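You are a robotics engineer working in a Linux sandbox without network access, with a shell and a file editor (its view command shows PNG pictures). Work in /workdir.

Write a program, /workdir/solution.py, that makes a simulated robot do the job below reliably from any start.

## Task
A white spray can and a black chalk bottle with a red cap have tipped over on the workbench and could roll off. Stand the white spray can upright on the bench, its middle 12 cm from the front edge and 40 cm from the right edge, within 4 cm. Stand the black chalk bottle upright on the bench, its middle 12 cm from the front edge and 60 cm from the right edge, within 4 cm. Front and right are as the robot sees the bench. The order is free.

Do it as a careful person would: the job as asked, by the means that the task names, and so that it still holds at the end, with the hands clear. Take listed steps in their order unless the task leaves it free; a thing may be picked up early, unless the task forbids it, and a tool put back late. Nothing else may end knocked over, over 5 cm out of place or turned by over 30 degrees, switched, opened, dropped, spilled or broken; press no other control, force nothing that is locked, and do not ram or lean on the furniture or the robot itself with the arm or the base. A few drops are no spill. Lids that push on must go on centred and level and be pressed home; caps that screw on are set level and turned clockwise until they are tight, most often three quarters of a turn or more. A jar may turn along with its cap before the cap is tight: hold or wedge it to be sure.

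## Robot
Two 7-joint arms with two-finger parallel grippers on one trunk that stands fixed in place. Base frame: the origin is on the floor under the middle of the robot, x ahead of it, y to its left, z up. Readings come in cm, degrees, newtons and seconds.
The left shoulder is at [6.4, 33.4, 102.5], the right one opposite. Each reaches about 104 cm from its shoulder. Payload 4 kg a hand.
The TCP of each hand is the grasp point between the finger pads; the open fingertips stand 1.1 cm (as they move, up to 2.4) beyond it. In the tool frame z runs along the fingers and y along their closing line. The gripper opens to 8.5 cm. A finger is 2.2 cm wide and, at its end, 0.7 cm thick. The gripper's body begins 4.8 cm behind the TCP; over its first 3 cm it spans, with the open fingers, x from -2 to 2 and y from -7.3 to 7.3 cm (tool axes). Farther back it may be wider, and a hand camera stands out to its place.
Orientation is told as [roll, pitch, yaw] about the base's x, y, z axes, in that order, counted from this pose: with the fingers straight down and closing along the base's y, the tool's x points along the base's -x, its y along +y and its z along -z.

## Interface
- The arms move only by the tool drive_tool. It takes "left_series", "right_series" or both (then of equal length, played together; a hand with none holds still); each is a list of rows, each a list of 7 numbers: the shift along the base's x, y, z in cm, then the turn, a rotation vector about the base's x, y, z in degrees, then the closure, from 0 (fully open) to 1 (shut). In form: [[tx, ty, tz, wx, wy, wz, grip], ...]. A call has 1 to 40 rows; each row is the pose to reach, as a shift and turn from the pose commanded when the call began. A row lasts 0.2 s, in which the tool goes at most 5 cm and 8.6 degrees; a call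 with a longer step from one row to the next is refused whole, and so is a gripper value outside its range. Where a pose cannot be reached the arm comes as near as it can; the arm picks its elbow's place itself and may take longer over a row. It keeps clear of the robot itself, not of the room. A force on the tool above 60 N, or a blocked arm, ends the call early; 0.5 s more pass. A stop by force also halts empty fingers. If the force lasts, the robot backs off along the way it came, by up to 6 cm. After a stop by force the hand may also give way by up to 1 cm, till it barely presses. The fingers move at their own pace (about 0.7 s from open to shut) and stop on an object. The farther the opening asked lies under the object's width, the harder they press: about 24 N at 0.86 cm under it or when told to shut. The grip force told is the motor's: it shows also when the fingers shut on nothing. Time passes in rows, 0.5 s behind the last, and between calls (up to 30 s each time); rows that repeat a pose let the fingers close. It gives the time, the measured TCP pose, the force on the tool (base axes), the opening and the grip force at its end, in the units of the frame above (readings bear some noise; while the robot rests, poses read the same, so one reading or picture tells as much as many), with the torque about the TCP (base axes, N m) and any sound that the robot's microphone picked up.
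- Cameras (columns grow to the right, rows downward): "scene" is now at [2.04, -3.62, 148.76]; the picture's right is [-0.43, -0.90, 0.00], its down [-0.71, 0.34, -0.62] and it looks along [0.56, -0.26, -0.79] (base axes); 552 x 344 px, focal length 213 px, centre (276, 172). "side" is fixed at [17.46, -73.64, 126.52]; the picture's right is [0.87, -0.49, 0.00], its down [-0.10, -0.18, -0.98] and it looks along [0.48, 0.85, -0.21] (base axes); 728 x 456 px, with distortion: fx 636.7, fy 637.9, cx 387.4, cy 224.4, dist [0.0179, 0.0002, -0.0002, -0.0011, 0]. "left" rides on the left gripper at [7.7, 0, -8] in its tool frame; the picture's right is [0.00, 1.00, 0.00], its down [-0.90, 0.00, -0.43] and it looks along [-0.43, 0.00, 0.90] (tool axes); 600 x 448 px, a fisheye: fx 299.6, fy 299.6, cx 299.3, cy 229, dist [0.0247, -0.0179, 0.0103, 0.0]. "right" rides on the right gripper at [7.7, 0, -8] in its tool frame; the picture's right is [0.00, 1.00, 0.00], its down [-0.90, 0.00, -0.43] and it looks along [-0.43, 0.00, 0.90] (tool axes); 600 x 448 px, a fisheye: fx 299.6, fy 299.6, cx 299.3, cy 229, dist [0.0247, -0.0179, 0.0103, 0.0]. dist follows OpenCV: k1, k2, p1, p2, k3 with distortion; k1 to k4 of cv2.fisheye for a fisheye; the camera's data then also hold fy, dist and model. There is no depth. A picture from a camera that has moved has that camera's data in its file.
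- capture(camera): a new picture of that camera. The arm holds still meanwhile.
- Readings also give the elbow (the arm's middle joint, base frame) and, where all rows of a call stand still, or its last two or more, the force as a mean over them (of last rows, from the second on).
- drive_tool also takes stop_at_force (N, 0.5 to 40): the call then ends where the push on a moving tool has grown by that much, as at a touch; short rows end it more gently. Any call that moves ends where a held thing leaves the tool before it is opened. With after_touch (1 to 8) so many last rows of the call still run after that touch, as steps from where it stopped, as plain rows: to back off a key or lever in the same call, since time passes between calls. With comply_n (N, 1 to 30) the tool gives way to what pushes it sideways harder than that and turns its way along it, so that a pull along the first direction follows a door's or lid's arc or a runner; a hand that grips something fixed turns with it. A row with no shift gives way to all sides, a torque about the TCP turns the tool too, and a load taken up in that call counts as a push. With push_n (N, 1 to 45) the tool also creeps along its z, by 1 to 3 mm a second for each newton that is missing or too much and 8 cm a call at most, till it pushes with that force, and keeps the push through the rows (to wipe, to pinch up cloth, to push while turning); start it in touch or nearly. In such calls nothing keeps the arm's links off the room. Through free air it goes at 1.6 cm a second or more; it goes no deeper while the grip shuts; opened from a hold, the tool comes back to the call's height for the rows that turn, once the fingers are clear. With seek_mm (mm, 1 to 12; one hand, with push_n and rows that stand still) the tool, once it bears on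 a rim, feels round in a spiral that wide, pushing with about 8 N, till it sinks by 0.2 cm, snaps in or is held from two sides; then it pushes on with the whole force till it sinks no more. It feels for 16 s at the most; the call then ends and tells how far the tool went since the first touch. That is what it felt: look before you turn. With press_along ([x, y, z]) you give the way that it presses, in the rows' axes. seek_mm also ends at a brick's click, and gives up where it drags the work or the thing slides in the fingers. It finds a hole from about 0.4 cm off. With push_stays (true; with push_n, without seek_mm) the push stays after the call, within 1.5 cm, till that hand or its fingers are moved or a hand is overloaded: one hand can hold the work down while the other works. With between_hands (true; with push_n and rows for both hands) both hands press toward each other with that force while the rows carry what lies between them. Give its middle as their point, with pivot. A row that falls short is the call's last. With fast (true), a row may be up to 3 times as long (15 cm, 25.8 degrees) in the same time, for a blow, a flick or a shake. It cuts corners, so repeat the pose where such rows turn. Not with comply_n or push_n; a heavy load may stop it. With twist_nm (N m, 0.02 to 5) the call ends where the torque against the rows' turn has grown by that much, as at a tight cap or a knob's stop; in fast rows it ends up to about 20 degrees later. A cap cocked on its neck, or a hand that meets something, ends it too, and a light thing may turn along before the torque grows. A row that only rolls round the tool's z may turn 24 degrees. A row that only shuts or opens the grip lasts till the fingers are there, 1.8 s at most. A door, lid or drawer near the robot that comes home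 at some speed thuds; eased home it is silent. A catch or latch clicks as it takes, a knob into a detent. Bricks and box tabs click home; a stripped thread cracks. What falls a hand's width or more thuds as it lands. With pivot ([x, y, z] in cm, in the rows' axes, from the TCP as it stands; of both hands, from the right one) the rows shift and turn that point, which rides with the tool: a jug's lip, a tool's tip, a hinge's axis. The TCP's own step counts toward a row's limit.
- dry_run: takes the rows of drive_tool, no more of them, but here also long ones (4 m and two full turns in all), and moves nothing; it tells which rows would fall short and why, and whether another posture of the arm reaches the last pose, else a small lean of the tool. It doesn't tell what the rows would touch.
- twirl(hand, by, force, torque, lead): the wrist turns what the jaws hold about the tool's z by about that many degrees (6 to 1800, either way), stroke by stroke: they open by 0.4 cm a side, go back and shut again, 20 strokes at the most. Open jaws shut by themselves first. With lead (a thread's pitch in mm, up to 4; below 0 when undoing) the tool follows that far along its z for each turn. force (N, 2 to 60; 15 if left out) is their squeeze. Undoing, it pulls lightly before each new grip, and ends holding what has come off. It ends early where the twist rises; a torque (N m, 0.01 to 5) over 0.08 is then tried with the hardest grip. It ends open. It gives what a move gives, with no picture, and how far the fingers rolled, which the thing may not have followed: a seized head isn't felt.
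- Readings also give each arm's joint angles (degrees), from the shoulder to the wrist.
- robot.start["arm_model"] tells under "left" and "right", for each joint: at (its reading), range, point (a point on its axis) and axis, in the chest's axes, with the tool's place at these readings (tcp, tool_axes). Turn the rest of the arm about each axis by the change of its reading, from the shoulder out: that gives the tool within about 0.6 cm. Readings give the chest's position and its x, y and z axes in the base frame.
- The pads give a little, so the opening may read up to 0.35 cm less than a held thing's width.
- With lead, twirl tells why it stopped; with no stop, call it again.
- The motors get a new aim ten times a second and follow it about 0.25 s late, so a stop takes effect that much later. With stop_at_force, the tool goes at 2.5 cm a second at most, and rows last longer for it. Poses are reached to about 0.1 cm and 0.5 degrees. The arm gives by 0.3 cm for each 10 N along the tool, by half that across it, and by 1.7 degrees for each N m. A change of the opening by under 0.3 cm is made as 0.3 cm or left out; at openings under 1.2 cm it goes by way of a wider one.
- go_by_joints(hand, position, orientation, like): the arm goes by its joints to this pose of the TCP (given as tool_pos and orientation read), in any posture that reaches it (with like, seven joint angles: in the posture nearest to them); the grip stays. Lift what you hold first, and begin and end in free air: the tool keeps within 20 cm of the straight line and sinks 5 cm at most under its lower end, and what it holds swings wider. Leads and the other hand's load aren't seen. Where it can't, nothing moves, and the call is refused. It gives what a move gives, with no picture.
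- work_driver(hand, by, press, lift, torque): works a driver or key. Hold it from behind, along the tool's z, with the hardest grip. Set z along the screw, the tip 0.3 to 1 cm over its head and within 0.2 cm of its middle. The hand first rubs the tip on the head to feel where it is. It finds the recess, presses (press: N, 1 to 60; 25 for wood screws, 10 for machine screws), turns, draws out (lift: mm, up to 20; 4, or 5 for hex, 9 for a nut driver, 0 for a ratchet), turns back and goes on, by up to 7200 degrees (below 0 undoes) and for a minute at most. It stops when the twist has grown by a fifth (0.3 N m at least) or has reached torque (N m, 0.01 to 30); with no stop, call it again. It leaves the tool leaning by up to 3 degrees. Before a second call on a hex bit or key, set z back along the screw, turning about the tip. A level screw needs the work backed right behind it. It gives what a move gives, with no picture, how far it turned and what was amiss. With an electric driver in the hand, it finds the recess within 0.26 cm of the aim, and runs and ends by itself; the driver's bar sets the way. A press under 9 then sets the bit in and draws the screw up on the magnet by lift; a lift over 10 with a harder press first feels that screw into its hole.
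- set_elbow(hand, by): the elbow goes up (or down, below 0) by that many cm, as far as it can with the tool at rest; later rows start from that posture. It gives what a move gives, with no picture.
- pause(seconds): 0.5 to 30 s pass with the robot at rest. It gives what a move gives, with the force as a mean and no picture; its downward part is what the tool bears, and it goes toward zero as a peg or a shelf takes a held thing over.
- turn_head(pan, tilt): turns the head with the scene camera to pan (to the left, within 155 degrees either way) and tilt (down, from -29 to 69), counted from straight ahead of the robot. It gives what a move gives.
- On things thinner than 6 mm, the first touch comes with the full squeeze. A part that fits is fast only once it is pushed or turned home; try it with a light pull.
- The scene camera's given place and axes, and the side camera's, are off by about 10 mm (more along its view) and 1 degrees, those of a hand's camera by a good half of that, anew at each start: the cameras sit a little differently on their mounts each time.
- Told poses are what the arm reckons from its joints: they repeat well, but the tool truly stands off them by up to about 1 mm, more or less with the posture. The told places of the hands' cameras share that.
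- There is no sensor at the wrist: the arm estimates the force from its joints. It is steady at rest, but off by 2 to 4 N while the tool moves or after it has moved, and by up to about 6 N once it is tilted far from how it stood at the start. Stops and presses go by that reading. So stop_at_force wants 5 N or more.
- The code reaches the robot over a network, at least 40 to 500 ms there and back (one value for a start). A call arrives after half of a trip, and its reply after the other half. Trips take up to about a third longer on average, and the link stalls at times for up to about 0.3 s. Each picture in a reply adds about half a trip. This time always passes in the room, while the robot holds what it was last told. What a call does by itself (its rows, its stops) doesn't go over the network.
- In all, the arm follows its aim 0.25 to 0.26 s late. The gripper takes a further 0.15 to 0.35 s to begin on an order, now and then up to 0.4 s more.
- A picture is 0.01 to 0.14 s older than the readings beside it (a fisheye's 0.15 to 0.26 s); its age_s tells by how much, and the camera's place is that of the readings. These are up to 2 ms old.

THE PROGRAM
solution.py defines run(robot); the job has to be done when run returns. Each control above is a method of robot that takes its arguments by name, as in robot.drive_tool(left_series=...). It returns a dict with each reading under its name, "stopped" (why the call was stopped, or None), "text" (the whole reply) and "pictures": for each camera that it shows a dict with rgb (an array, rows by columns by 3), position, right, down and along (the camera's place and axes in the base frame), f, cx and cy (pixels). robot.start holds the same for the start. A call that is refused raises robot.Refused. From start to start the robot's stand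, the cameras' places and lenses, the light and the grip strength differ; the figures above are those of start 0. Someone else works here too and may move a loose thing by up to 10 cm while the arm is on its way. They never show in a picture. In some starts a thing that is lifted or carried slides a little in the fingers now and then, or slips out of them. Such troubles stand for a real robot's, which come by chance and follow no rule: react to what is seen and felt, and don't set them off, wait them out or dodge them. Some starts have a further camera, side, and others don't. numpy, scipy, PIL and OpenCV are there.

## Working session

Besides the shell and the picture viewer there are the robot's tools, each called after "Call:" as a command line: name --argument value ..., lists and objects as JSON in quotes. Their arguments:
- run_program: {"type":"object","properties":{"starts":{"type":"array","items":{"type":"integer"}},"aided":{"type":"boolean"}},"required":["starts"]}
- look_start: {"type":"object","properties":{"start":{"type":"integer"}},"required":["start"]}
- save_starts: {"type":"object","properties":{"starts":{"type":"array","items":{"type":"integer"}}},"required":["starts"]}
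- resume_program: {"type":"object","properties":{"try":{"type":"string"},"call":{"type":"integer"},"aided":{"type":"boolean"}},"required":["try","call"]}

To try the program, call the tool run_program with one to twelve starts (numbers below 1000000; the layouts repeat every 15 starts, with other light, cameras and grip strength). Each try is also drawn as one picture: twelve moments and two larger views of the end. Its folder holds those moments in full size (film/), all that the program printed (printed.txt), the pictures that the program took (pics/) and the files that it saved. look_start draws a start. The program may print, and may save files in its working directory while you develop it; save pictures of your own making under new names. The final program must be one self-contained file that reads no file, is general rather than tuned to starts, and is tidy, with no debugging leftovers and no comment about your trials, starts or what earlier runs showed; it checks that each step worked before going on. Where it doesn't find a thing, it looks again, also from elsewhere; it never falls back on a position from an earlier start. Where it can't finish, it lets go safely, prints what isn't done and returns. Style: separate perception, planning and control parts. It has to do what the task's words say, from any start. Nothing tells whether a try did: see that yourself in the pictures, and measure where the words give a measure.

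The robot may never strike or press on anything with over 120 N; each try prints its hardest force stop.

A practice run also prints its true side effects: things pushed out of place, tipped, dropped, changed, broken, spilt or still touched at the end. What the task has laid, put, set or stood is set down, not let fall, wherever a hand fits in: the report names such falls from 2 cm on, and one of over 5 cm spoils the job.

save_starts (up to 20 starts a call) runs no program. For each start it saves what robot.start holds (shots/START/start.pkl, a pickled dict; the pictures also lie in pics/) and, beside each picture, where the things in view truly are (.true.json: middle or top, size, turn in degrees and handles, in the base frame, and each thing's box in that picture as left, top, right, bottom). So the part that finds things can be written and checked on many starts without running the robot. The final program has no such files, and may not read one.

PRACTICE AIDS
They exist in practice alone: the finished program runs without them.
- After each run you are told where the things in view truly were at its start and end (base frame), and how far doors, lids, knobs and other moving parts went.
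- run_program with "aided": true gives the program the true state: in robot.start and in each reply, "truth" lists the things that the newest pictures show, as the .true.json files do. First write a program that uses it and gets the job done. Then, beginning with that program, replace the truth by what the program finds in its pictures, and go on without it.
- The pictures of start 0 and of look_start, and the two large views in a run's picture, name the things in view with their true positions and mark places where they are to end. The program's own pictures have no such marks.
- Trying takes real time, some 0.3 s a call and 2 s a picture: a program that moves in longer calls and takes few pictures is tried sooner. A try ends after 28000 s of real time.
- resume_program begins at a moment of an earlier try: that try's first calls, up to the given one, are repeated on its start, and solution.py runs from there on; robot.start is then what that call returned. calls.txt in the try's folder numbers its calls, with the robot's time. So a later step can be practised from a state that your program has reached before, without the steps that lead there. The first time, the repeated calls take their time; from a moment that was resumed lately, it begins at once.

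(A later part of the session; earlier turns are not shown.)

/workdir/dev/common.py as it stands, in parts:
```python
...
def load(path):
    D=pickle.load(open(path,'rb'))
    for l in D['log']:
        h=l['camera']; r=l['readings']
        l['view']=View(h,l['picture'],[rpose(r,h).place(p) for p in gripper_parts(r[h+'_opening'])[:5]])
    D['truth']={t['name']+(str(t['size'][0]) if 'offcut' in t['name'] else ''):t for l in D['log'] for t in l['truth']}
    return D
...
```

Call:
run_program --starts '[3113,3114,3115,3116,3118,3119,3121,3123,201,202,203,204]'

```text
start 3113: the program ran to its end; ended at 349 s after 146 calls; force stops 0; side effects: none; picture: runs/023_start3113/film.png
truly, at the start (base frame, cm): fly spray can middle [77.3, -0.7, 91.1], turned 39.0 degrees; assembly bench top [92.0, 35.0, 88.0], turned 90.0 degrees; chalk bottle middle [85.2, 13.5, 90.5], turned -159.0 degrees; floor offcut middle [64.0, 22.0, 88.9], turned 90.0 degrees; floor offcut middle [70.0, -20.0, 88.9], turned 90.0 degrees; fly spray cap middle [70.3, 8.0, 91.1], turned 39.0 degrees
truly, at the end (base frame, cm): fly spray can middle [59.1, -24.7, 99.8], turned 74.0 degrees; assembly bench top [92.0, 35.0, 88.0], turned 90.0 degrees; chalk bottle middle [59.0, -4.9, 93.3], turned 151.0 degrees; fly spray cap middle [59.1, -24.7, 110.9], turned 74.0 degrees
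truly, parts that move: dowel slides from 0 (shut) to 14 (open) mm: 0 at the start, 0 to 0 on the way, 0 at the end; bench impact driver chuck turns from 0 (shut) to 360 (open) degrees: -0 at the start, -0 to -0 on the way, -0 at the end; bench impact driver trigger slides from 0 (shut) to 7 (open) mm: -0 at the start, -0 to -0 on the way, -0 at the end; bench impact driver direction switch slides from -4 (shut) to 4 (open) mm: 4 at the start, 4 to 4 on the way, 4 at the end; bench drill chuck turns from 0 (shut) to 360 (open) degrees: -0 at the start, -0 to -0 on the way, -0 at the end; first old screw head turns from 0 (shut) to 360 (open) degrees: -0 at the start, -0 to -0 on the way, -0 at the end; bench drill direction switch slides from -4 (shut) to 4 (open) mm: 4 at the start, 4 to 4 on the way, 4 at the end; bench drill trigger slides from 0 (shut) to 7 (open) mm: -0 at the start, -0 to -0 on the way, -0 at the end

start 3114: the program ran to its end; ended at 387 s after 146 calls; force stops 0; side effects: none; picture: runs/023_start3114/film.png
truly, at the start (base frame, cm): fly spray can middle [77.3, 4.3, 91.1], turned 39.0 degrees; assembly bench top [92.0, 40.0, 88.0], turned 90.0 degrees; chalk bottle middle [85.2, 18.4, 90.5], turned -159.0 degrees; floor offcut middle [64.0, 27.0, 88.9], turned 90.0 degrees; fly spray cap middle [70.3, 13.0, 91.1], turned 39.0 degrees
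truly, at the end (base frame, cm): fly spray can middle [59.0, -19.8, 99.8], turned 102.0 degrees; assembly bench top [92.0, 40.0, 88.0], turned 90.0 degrees; chalk bottle middle [59.0, 0.1, 93.3], turned 116.0 degrees; fly spray cap middle [59.0, -19.8, 110.9], turned 102.0 degrees
truly, parts that move: dowel slides from 0 (shut) to 14 (open) mm: 0 at the start, 0 to 0 on the way, 0 at the end; bench impact driver chuck turns from 0 (shut) to 360 (open) degrees: -0 at the start, -0 to -0 on the way, -0 at the end; bench drill chuck turns from 0 (shut) to 360 (open) degrees: -0 at the start, -0 to -0 on the way, -0 at the end; bench drill direction switch slides from -4 (shut) to 4 (open) mm: 4 at the start, 4 to 4 on the way, 4 at the end; bench drill trigger slides from 0 (shut) to 7 (open) mm: -0 at the start, -0 to -0 on the way, -0 at the end; second old screw head turns from 0 (shut) to 360 (open) degrees: -0 at the start, -0 to -0 on the way, -0 at the end; first old screw head turns from 0 (shut) to 360 (open) degrees: -0 at the start, -0 to -0 on the way, -0 at the end; cam lock turns from 0 (shut) to 180 (open) degrees: 0 at the start, 0 to 0 on the way, 0 at the end

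start 3115: the program ran to its end; ended at 469 s after 199 calls; force stops 0; side effects: none; picture: runs/023_start3115/film.png
truly, at the start (base frame, cm): fly spray can middle [77.3, -0.7, 91.1], turned 39.0 degrees; assembly bench top [92.0, 35.0, 88.0], turned 90.0 degrees; chalk bottle middle [85.2, 13.5, 90.5], turned -159.0 degrees; floor offcut middle [70.0, -20.0, 88.9], turned 90.0 degrees; floor offcut middle [64.0, 22.0, 88.9], turned 90.0 degrees
truly, at the end (base frame, cm): fly spray can middle [58.8, -25.1, 99.8], turned 80.0 degrees; assembly bench top [92.0, 35.0, 88.0], turned 90.0 degrees; chalk bottle middle [58.9, -5.6, 93.3], turned 114.0 degrees; fly spray cap middle [58.8, -25.1, 110.9], turned 80.0 degrees
truly, parts that move: dowel slides from 0 (shut) to 14 (open) mm: 0 at the start, 0 to 0 on the way, 0 at the end; bench impact driver chuck turns from 0 (shut) to 360 (open) degrees: -0 at the start, -0 to -0 on the way, -0 at the end; bench impact driver trigger slides from 0 (shut) to 7 (open) mm: -0 at the start, -0 to -0 on the way, -0 at the end; bench impact driver direction switch slides from -4 (shut) to 4 (open) mm: 4 at the start, 4 to 4 on the way, 4 at the end; bench drill chuck turns from 0 (shut) to 360 (open) degrees: -0 at the start, -0 to -0 on the way, -0 at the end; first old screw head turns from 0 (shut) to 360 (open) degrees: -0 at the start, -0 to -0 on the way, -0 at the end; bench drill direction switch slides from -4 (shut) to 4 (open) mm: 4 at the start, 4 to 4 on the way, 4 at the end; bench drill trigger slides from 0 (shut) to 7 (open) mm: -0 at the start, -0 to -0 on the way, -0 at the end
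Setback: the white spray can is no longer where it was.
Setback: carrying the white spray can ended early: stopped in row 14 (right hand): the held thing left the tool; the commanded pose is now the measured one.

start 3116: the program ran to its end; ended at 396 s after 145 calls; force stops 0; side effects: none; picture: runs/023_start3116/film.png
truly, at the start (base frame, cm): fly spray can middle [77.3, 4.3, 91.1], turned 39.0 degrees; assembly bench top [92.0, 40.0, 88.0], turned 90.0 degrees; chalk bottle middle [85.2, 18.4, 90.5], turned -159.0 degrees; floor offcut middle [70.0, -15.0, 88.9], turned 90.0 degrees
truly, at the end (base frame, cm): fly spray can middle [59.0, -19.6, 99.8], turned 105.0 degrees; assembly bench top [92.0, 40.0, 88.0], turned 90.0 degrees; chalk bottle middle [59.0, 0.0, 93.3], turned 116.0 degrees; fly spray cap middle [59.0, -19.6, 110.9], turned 105.0 degrees
truly, parts that move: dowel slides from 0 (shut) to 14 (open) mm: 0 at the start, 0 to 0 on the way, 0 at the end; bench impact driver chuck turns from 0 (shut) to 360 (open) degrees: -0 at the start, -0 to -0 on the way, -0 at the end; bench drill chuck turns from 0 (shut) to 360 (open) degrees: -0 at the start, -0 to -0 on the way, -0 at the end; bench drill direction switch slides from -4 (shut) to 4 (open) mm: 4 at the start, 4 to 4 on the way, 4 at the end; bench drill trigger slides from 0 (shut) to 7 (open) mm: -0 at the start, -0 to -0 on the way, -0 at the end; second old screw head turns from 0 (shut) to 360 (open) degrees: -0 at the start, -0 to -0 on the way, -0 at the end; first old screw head turns from 0 (shut) to 360 (open) degrees: -0 at the start, -0 to -0 on the way, -0 at the end; cam lock turns from 0 (shut) to 180 (open) degrees: 0 at the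 start, 0 to 0 on the way, 0 at the end

start 3118: the program ran to its end; ended at 454 s after 167 calls; force stops 0; side effects: none; picture: runs/023_start3118/film.png
truly, at the start (base frame, cm): fly spray can middle [77.3, -0.7, 91.1], turned 39.0 degrees; assembly bench top [92.0, 35.0, 88.0], turned 90.0 degrees; chalk bottle middle [85.2, 13.5, 90.5], turned -159.0 degrees; floor offcut middle [64.0, 22.0, 88.9], turned 90.0 degrees; fly spray cap middle [70.3, 8.0, 91.1], turned 39.0 degrees; floor offcut middle [70.0, -20.0, 88.9], turned 90.0 degrees; waste elbow middle [74.5, 22.5, 90.3], turned 89.0 degrees
truly, at the end (base frame, cm): fly spray can middle [59.2, -24.5, 99.8], turned 77.0 degrees; assembly bench top [92.0, 35.0, 88.0], turned 90.0 degrees; chalk bottle middle [59.1, -4.8, 93.3], turned 132.0 degrees; fly spray cap middle [59.2, -24.5, 110.9], turned 77.0 degrees
truly, parts that move: dowel slides from 0 (shut) to 14 (open) mm: 0 at the start, 0 to 0 on the way, 0 at the end; bench impact driver chuck turns from 0 (shut) to 360 (open) degrees: -0 at the start, -0 to -0 on the way, -0 at the end; bench impact driver trigger slides from 0 (shut) to 7 (open) mm: -0 at the start, -0 to -0 on the way, -0 at the end; bench impact driver direction switch slides from -4 (shut) to 4 (open) mm: 4 at the start, 4 to 4 on the way, 4 at the end; bench drill chuck turns from 0 (shut) to 360 (open) degrees: -0 at the start, -0 to -0 on the way, -0 at the end; first old screw head turns from 0 (shut) to 360 (open) degrees: -0 at the start, -0 to -0 on the way, -0 at the end; bench drill direction switch slides from -4 (shut) to 4 (open) mm: 4 at the start, 4 to 4 on the way, 4 at the end; bench drill trigger slides from 0 (shut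) to 7 (open) mm: -0 at the start, -0 to -0 on the way, -0 at the end
Setback: carrying the black chalk bottle ended early: stopped in row 15 (left hand): the held thing left the tool; the commanded pose is now the measured one.

start 3119: the program ran to its end; ended at 361 s after 144 calls; force stops 0; side effects: none; picture: runs/023_start3119/film.png
truly, at the start (base frame, cm): fly spray can middle [77.3, -0.7, 91.1], turned 39.0 degrees; assembly bench top [92.0, 35.0, 88.0], turned 90.0 degrees; chalk bottle middle [85.2, 13.5, 90.5], turned -159.0 degrees; floor offcut middle [64.0, 22.0, 88.9], turned 90.0 degrees; fly spray cap middle [70.3, 8.0, 91.1], turned 39.0 degrees; waste elbow middle [74.5, 22.5, 90.3], turned 89.0 degrees; floor offcut middle [70.0, -20.0, 88.9], turned 90.0 degrees
truly, at the end (base frame, cm): fly spray can middle [59.2, -24.9, 99.8], turned 75.0 degrees; assembly bench top [92.0, 35.0, 88.0], turned 90.0 degrees; chalk bottle middle [59.2, -5.1, 93.3], turned 113.0 degrees; fly spray cap middle [59.2, -24.9, 110.9], turned 75.0 degrees
truly, parts that move: dowel slides from 0 (shut) to 14 (open) mm: 0 at the start, 0 to 0 on the way, 0 at the end; bench impact driver chuck turns from 0 (shut) to 360 (open) degrees: -0 at the start, -0 to -0 on the way, -0 at the end; bench impact driver trigger slides from 0 (shut) to 7 (open) mm: -0 at the start, -0 to -0 on the way, -0 at the end; bench impact driver direction switch slides from -4 (shut) to 4 (open) mm: 4 at the start, 4 to 4 on the way, 4 at the end; bench drill chuck turns from 0 (shut) to 360 (open) degrees: -0 at the start, -0 to -0 on the way, -0 at the end; bench drill direction switch slides from -4 (shut) to 4 (open) mm: 4 at the start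, 4 to 4 on the way, 4 at the end; bench drill trigger slides from 0 (shut) to 7 (open) mm: -0 at the start, -0 to -0 on the way, -0 at the end; first old screw head turns from 0 (shut) to 360 (open) degrees: -0 at the start, -0 to -0 on the way, -0 at the end

start 3121: the program ran to its end; ended at 348 s after 146 calls; force stops 0; side effects: none; picture: runs/023_start3121/film.png
truly, at the start (base frame, cm): fly spray can middle [77.3, 4.3, 91.1], turned 39.0 degrees; assembly bench top [92.0, 40.0, 88.0], turned 90.0 degrees; chalk bottle middle [85.2, 18.5, 90.5], turned -159.0 degrees
truly, at the end (base frame, cm): fly spray can middle [59.1, -19.9, 99.8], turned 89.0 degrees; assembly bench top [92.0, 40.0, 88.0], turned 90.0 degrees; chalk bottle middle [59.0, 0.1, 93.3], turned 116.0 degrees; fly spray cap middle [59.1, -19.9, 110.9], turned 89.0 degrees
truly, parts that move: dowel slides from 0 (shut) to 14 (open) mm: 0 at the start, 0 to 0 on the way, 0 at the end; bench impact driver chuck turns from 0 (shut) to 360 (open) degrees: -0 at the start, -0 to -0 on the way, -0 at the end; bench drill chuck turns from 0 (shut) to 360 (open) degrees: -0 at the start, -0 to -0 on the way, -0 at the end; bench drill direction switch slides from -4 (shut) to 4 (open) mm: 4 at the start, 4 to 4 on the way, 4 at the end; bench drill trigger slides from 0 (shut) to 7 (open) mm: -0 at the start, -0 to -0 on the way, -0 at the end; second old screw head turns from 0 (shut) to 360 (open) degrees: -0 at the start, -0 to -0 on the way, -0 at the end; first old screw head turns from 0 (shut) to 360 (open) degrees: -0 at the start, -0 to -0 on the way, -0 at the end; front right screw slides from 0 (shut) to 22 (open) mm: 0 at the start, 0 to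 0 on the way, 0 at the end

start 3123: the program ran to its end; ended at 457 s after 171 calls; force stops 0; side effects: none; picture: runs/023_start3123/film.png
truly, at the start (base frame, cm): fly spray can middle [72.3, -5.7, 91.1], turned 39.0 degrees; assembly bench top [87.0, 30.0, 88.0], turned 90.0 degrees; chalk bottle middle [80.2, 8.4, 90.5], turned -159.0 degrees; floor offcut middle [59.0, 17.0, 88.9], turned 90.0 degrees; fly spray cap middle [65.3, 3.0, 91.1], turned 39.0 degrees; floor offcut middle [65.0, -25.0, 88.9], turned 90.0 degrees; waste elbow middle [69.6, 17.4, 90.3], turned 89.0 degrees
truly, at the end (base frame, cm): fly spray can middle [54.1, -29.5, 99.8], turned 68.0 degrees; assembly bench top [87.0, 30.0, 88.0], turned 90.0 degrees; chalk bottle middle [54.1, -9.9, 93.3], turned 117.0 degrees; fly spray cap middle [54.1, -29.5, 110.9], turned 68.0 degrees
truly, parts that move: dowel slides from 0 (shut) to 14 (open) mm: 0 at the start, 0 to 0 on the way, 0 at the end; bench impact driver chuck turns from 0 (shut) to 360 (open) degrees: -0 at the start, -0 to -0 on the way, -0 at the end; bench impact driver trigger slides from 0 (shut) to 7 (open) mm: -0 at the start, -0 to -0 on the way, -0 at the end; bench impact driver direction switch slides from -4 (shut) to 4 (open) mm: 4 at the start, 4 to 4 on the way, 4 at the end; bench drill chuck turns from 0 (shut) to 360 (open) degrees: -0 at the start, -0 to -0 on the way, -0 at the end; bench drill direction switch slides from -4 (shut) to 4 (open) mm: 4 at the start, 4 to 4 on the way, 4 at the end; bench drill trigger slides from 0 (shut) to 7 (open) mm: -0 at the start, -0 to -0 on the way, -0 at the end; first old screw head turns from 0 (shut) to 360 (open) degrees: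 -0 at the start, -0 to -0 on the way, -0 at the end
Setback: carrying the white spray can ended early: stopped in row 4 (right hand): the held thing left the tool; the commanded pose is now the measured one.

start 201: the program ran to its end; ended at 629 s after 222 calls; force stops 0; side effects: none; picture: runs/023_start201/film.png
truly, at the start (base frame, cm): fly spray can middle [72.3, -5.7, 91.1], turned 39.0 degrees; assembly bench top [87.0, 30.0, 88.0], turned 90.0 degrees; chalk bottle middle [80.2, 8.5, 90.5], turned -159.0 degrees; floor offcut middle [65.0, -25.0, 88.9], turned 90.0 degrees; floor offcut middle [59.0, 17.0, 88.9], turned 90.0 degrees; fly spray cap middle [65.3, 3.0, 91.1], turned 39.0 degrees
truly, at the end (base frame, cm): fly spray can middle [54.3, -29.7, 99.8], turned 75.0 degrees; assembly bench top [87.0, 30.0, 88.0], turned 90.0 degrees; chalk bottle middle [54.2, -9.9, 93.3], turned 113.0 degrees; fly spray cap middle [54.3, -29.7, 110.9], turned 75.0 degrees
truly, parts that move: dowel slides from 0 (shut) to 14 (open) mm: 0 at the start, 0 to 0 on the way, 0 at the end; bench impact driver chuck turns from 0 (shut) to 360 (open) degrees: -0 at the start, -0 to -0 on the way, -0 at the end; bench impact driver trigger slides from 0 (shut) to 7 (open) mm: -0 at the start, -0 to -0 on the way, -0 at the end; bench impact driver direction switch slides from -4 (shut) to 4 (open) mm: 4 at the start, 4 to 4 on the way, 4 at the end; bench drill chuck turns from 0 (shut) to 360 (open) degrees: -0 at the start, -0 to -0 on the way, -0 at the end; first old screw head turns from 0 (shut) to 360 (open) degrees: -0 at the start, -0 to -0 on the way, -0 at the end; second old screw head turns from 0 (shut) to 360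 (open) degrees: -0 at the start, -0 to -0 on the way, -0 at the end; bench drill direction switch slides from -4 (shut) to 4 (open) mm: 4 at the start, 4 to 4 on the way, 4 at the end
Setback: carrying the white spray can ended early: stopped in row 4 (right hand): the held thing left the tool; the commanded pose is now the measured one.
Setback: carrying the black chalk bottle ended early: stopped in row 20 (left hand): the held thing left the tool; the commanded pose is now the measured one.

start 202: the program ran to its end; ended at 403 s after 145 calls; force stops 0; side effects: none; picture: runs/023_start202/film.png
truly, at the start (base frame, cm): fly spray can middle [77.3, 4.3, 91.1], turned 39.0 degrees; assembly bench top [92.0, 40.0, 88.0], turned 90.0 degrees; chalk bottle middle [85.2, 18.4, 90.5], turned -159.0 degrees; floor offcut middle [70.0, -15.0, 88.9], turned 90.0 degrees; fly spray cap middle [70.3, 13.0, 91.1], turned 39.0 degrees; floor offcut middle [64.0, 27.0, 88.9], turned 90.0 degrees
truly, at the end (base frame, cm): fly spray can middle [59.3, -19.7, 99.8], turned 88.0 degrees; assembly bench top [92.0, 40.0, 88.0], turned 90.0 degrees; chalk bottle middle [59.2, 0.1, 93.3], turned 108.0 degrees; fly spray cap middle [59.3, -19.7, 110.9], turned 88.0 degrees
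truly, parts that move: dowel slides from 0 (shut) to 14 (open) mm: 0 at the start, 0 to 0 on the way, 0 at the end; bench impact driver chuck turns from 0 (shut) to 360 (open) degrees: -0 at the start, -0 to -0 on the way, -0 at the end; bench drill chuck turns from 0 (shut) to 360 (open) degrees: -0 at the start, -0 to -0 on the way, -0 at the end; bench drill direction switch slides from -4 (shut) to 4 (open) mm: 4 at the start, 4 to 4 on the way, 4 at the end; bench drill trigger slides from 0 (shut) to 7 (open) mm: -0 at the start, -0 to -0 on the way, -0 at the end; second old screw head turns from 0 (shut) to 360 (open) degrees: -0 at the start, -0 to -0 on the way, -0 at the end; first old screw head turns from 0 (shut) to 360 (open) degrees: -0 at the start, -0 to -0 on the way, -0 at the end; cam lock turns from 0 (shut) to 180 (open) degrees: 0 at the start, 0 to 0 on the way, 0 at the end

start 203: the program ran to its end; ended at 431 s after 145 calls; force stops 0; side effects: none; picture: runs/023_start203/film.png
truly, at the start (base frame, cm): fly spray can middle [77.3, -0.7, 91.1], turned 39.0 degrees; assembly bench top [92.0, 35.0, 88.0], turned 90.0 degrees; chalk bottle middle [85.2, 13.4, 90.5], turned -159.0 degrees; floor offcut middle [70.0, -20.0, 88.9], turned 90.0 degrees; floor offcut middle [64.0, 22.0, 88.9], turned 90.0 degrees
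truly, at the end (base frame, cm): fly spray can middle [59.0, -25.0, 99.8], turned 75.0 degrees; assembly bench top [92.0, 35.0, 88.0], turned 90.0 degrees; chalk bottle middle [59.0, -4.7, 93.3], turned 111.0 degrees; fly spray cap middle [59.0, -25.0, 110.9], turned 75.0 degrees
truly, parts that move: dowel slides from 0 (shut) to 14 (open) mm: 0 at the start, 0 to 0 on the way, 0 at the end; bench impact driver chuck turns from 0 (shut) to 360 (open) degrees: -0 at the start, -0 to -0 on the way, -0 at the end; bench impact driver trigger slides from 0 (shut) to 7 (open) mm: -0 at the start, -0 to -0 on the way, -0 at the end; bench impact driver direction switch slides from -4 (shut) to 4 (open) mm: 4 at the start, 4 to 4 on the way, 4 at the end; bench drill chuck turns from 0 (shut) to 360 (open) degrees: -0 at the start, -0 to -0 on the way, -0 at the end; bench drill direction switch slides from -4 (shut) to 4 (open) mm: 4 at the start, 4 to 4 on the way, 4 at the end; bench drill trigger slides from 0 (shut) to 7 (open) mm: -0 at the start, -0 to -0 on the way, -0 at the end; first old screw head turns from 0 (shut) to 360 (open) degrees: -0 at the start, -0 to -0 on the way, -0 at the end

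start 204: the program ran to its end; ended at 373 s after 145 calls; force stops 0; side effects: none; picture: runs/023_start204/film.png
truly, at the start (base frame, cm): fly spray can middle [77.3, 4.3, 91.1], turned 39.0 degrees; assembly bench top [92.0, 40.0, 88.0], turned 90.0 degrees; chalk bottle middle [85.2, 18.4, 90.5], turned -159.0 degrees; fly spray cap middle [70.3, 13.0, 91.1], turned 39.0 degrees; floor offcut middle [64.0, 27.0, 88.9], turned 90.0 degrees; waste elbow middle [74.6, 27.4, 90.3], turned 89.0 degrees
truly, at the end (base frame, cm): fly spray can middle [59.0, -19.5, 99.8], turned 103.0 degrees; assembly bench top [92.0, 40.0, 88.0], turned 90.0 degrees; chalk bottle middle [59.0, 0.2, 93.3], turned 115.0 degrees; fly spray cap middle [59.0, -19.5, 110.9], turned 103.0 degrees
truly, parts that move: dowel slides from 0 (shut) to 14 (open) mm: 0 at the start, 0 to 0 on the way, 0 at the end; bench impact driver chuck turns from 0 (shut) to 360 (open) degrees: -0 at the start, -0 to -0 on the way, -0 at the end; bench drill chuck turns from 0 (shut) to 360 (open) degrees: -0 at the start, -0 to -0 on the way, -0 at the end; bench drill direction switch slides from -4 (shut) to 4 (open) mm: 4 at the start, 4 to 4 on the way, 4 at the end; bench drill trigger slides from 0 (shut) to 7 (open) mm: -0 at the start, -0 to -0 on the way, -0 at the end; second old screw head turns from 0 (shut) to 360 (open) degrees: -0 at the start, -0 to -0 on the way, -0 at the end; first old screw head turns from 0 (shut) to 360 (open) degrees: -0 at the start, -0 to -0 on the way, -0 at the end; cam lock turns from 0 (shut) to 180 (open) degrees: 0 at the start, 0 to 0 on the way, 0 at the end
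```

View /workdir/runs/023_start3115/film.png

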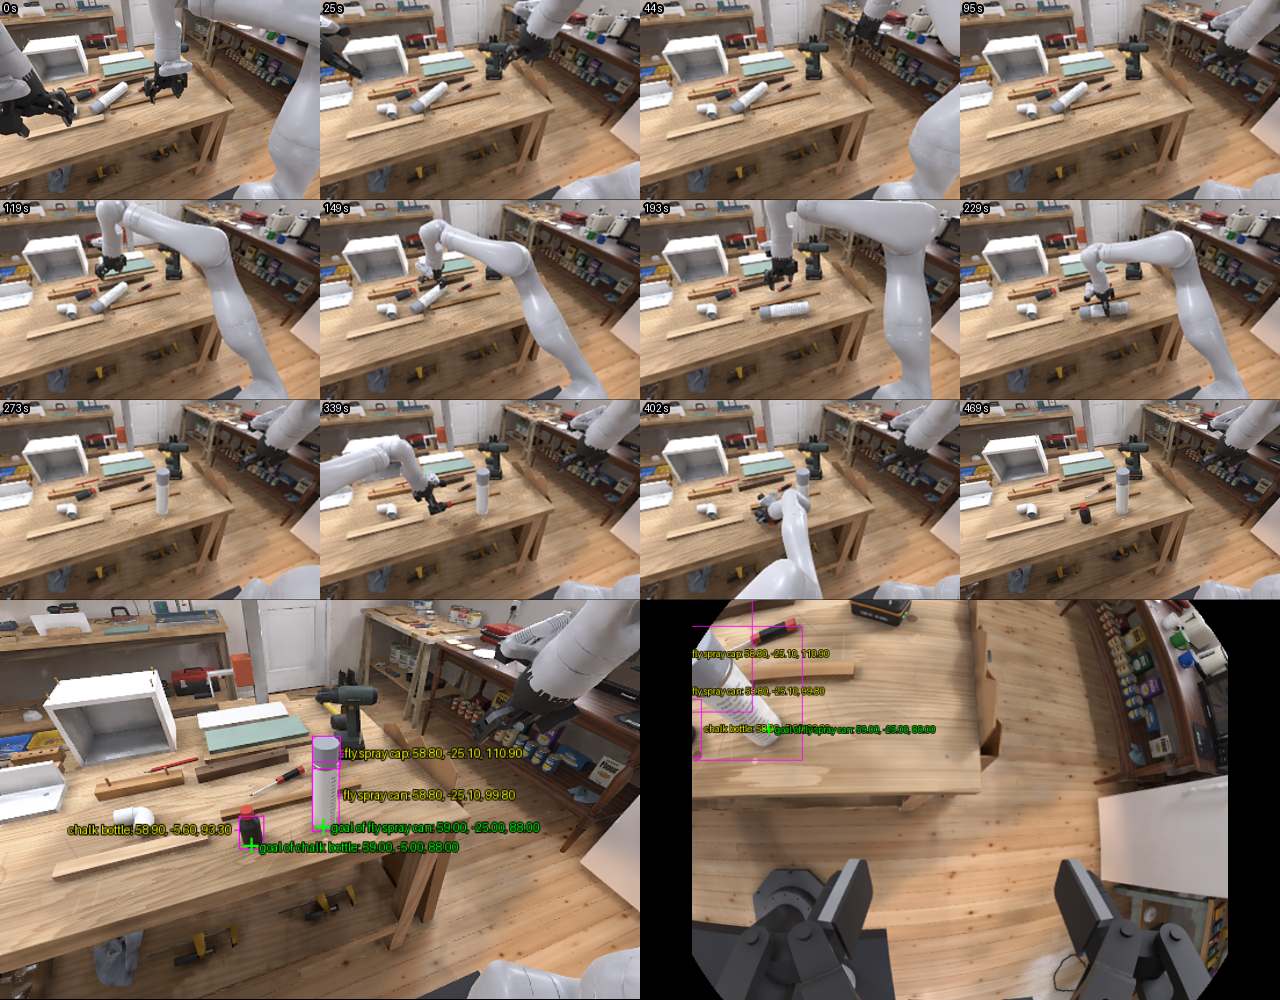

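View /workdir/runs/023_start201/film.png

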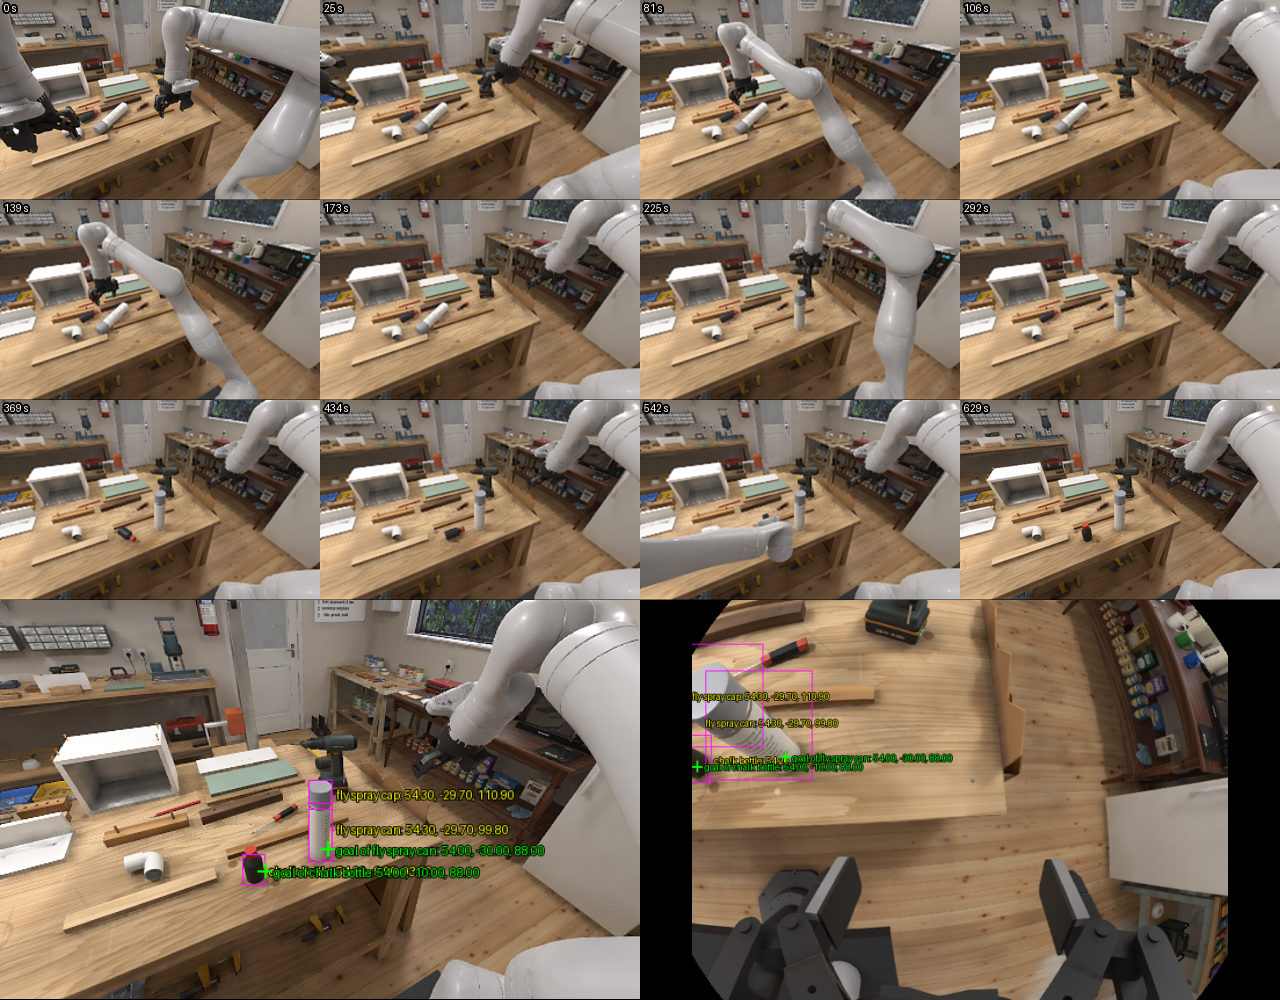

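```bash
cd /workdir; awk 'NR%18==1' /tmp/load.txt | head -24; ls runs/023_start3115/pics | grep png | tr '\n' ' '; cat dev/montage.py
```

```text
23:40:57 311 used 3673 avail load 1.08
23:43:57 1006 used 2978 avail load 0.33
23:46:58 2740 used 1243 avail load 9.30
23:49:59 2922 used 1062 avail load 1.24
23:53:00 3125 used 859 avail load 3.22
23:56:00 2979 used 1005 avail load 1.60
23:59:00 1315 used 2669 avail load 1.03
00:02:01 598 used 3386 avail load 0.19
00:05:01 377 used 3607 avail load 0.11
000_left.png 000_right.png 000_scene.png 000_side.png 006_left.png 008_left.png 011_left.png 013_left.png 016_left.png 019_right.png 022_right.png 024_right.png 027_right.png 029_right.png 032_right.png 034_right.png 036_right.png 039_right.png 041_right.png 047_right.png 051_right.png 057_right.png 059_right.png 061_right.png 064_right.png 066_right.png 073_right.png 076_right.png 081_right.png 083_right.png 092_right.png 094_right.png 096_right.png 098_right.png 101_right.png 103_right.png 105_right.png 107_right.png 110_right.png 116_right.png 120_right.png 126_left.png 128_left.png 135_right.png 137_right.png 139_right.png 141_right.png 146_left.png 148_left.png 150_left.png 152_left.png 155_left.png 160_left.png 163_left.png 167_left.png 170_left.png 173_right.png 175_right.png 182_left.png 184_left.png 186_left.png 188_left.png 190_left.png 196_left.png 199_left.png 205_right.png 207_right.png 214_left.png 216_left.png 218_left.png 220_left.png 225_right.png 227_right.png 229_right.png 231_right.png import sys,cv2,numpy as np
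def montage(files,out,cols=3,scale=1.0):
    ims=[cv2.imread(f) if isinstance(f,str) else f for f in files]
    ims=[cv2.resize(i,None,fx=scale,fy=scale,interpolation=cv2.INTER_AREA if scale<1 else cv2.INTER_CUBIC) for i in ims]
    h=max(i.shape[0] for i in ims); w=max(i.shape[1] for i in ims)
    rows=(len(ims)+cols-1)//cols
    M=np.zeros((rows*h,cols*w,3),np.uint8)
    for k,i in enumerate(ims):
        M[k//cols*h:k//cols*h+i.shape[0],k%cols*w:k%cols*w+i.shape[1]]=i
    cv2.imwrite(out,M)
if __name__=='__main__':
    montage(sys.argv[4:],sys.argv[1],int(sys.argv[2]),float(sys.argv[3]))
```

```bash
cd /workdir && P=runs/023_start3115/pics; python dev/montage.py dev/m_3115.png 2 1.0 $P/047_right.png $P/051_right.png $P/073_right.png $P/076_right.png; sed -n 44,80p runs/023_start3115/calls.txt | tr '\n' ';'; for f in 047 051 073 076; do python -c "
import json;d=json.load(open('$P/${f}_right.json'));print('$f',d['position'],d['along'])"; done
```

```text
44 119.0 s drive_tool;45 119.1 s capture;46 121.1 s drive_tool;47 121.2 s capture;48 124.2 s drive_tool;49 124.3 s capture;50 127.8 s drive_tool;51 127.9 s capture;52 130.9 s drive_tool;53 131.0 s capture;54 139.0 s drive_tool;55 141.1 s go_by_joints;56 143.3 s dry_run;57 148.5 s drive_tool;58 148.6 s capture;59 150.9 s drive_tool;60 155.6 s drive_tool;61 155.7 s capture;62 158.8 s drive_tool;63 159.2 s dry_run;64 160.8 s drive_tool;65 160.9 s capture;66 164.7 s drive_tool;67 164.8 s capture;68 168.6 s drive_tool;69 169.8 s drive_tool;70 171.0 s drive_tool;71 172.9 s drive_tool;72 175.1 s drive_tool;73 179.5 s drive_tool;74 179.6 s capture;75 182.6 s drive_tool;76 182.7 s capture;77 185.7 s drive_tool;78 185.8 s capture;79 188.2 s drive_tool;80 188.3 s capture;047 [64.52, 6.57, 105.43] [0.6569, -0.4234, -0.6239]
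051 [69.61, 5.64, 96.83] [0.6522, -0.4295, -0.6247]
073 [67.71, 1.04, 108.0] [0.5736, -0.2351, -0.7847]
076 [71.24, 2.41, 98.71] [0.5755, -0.2313, -0.7844]
```

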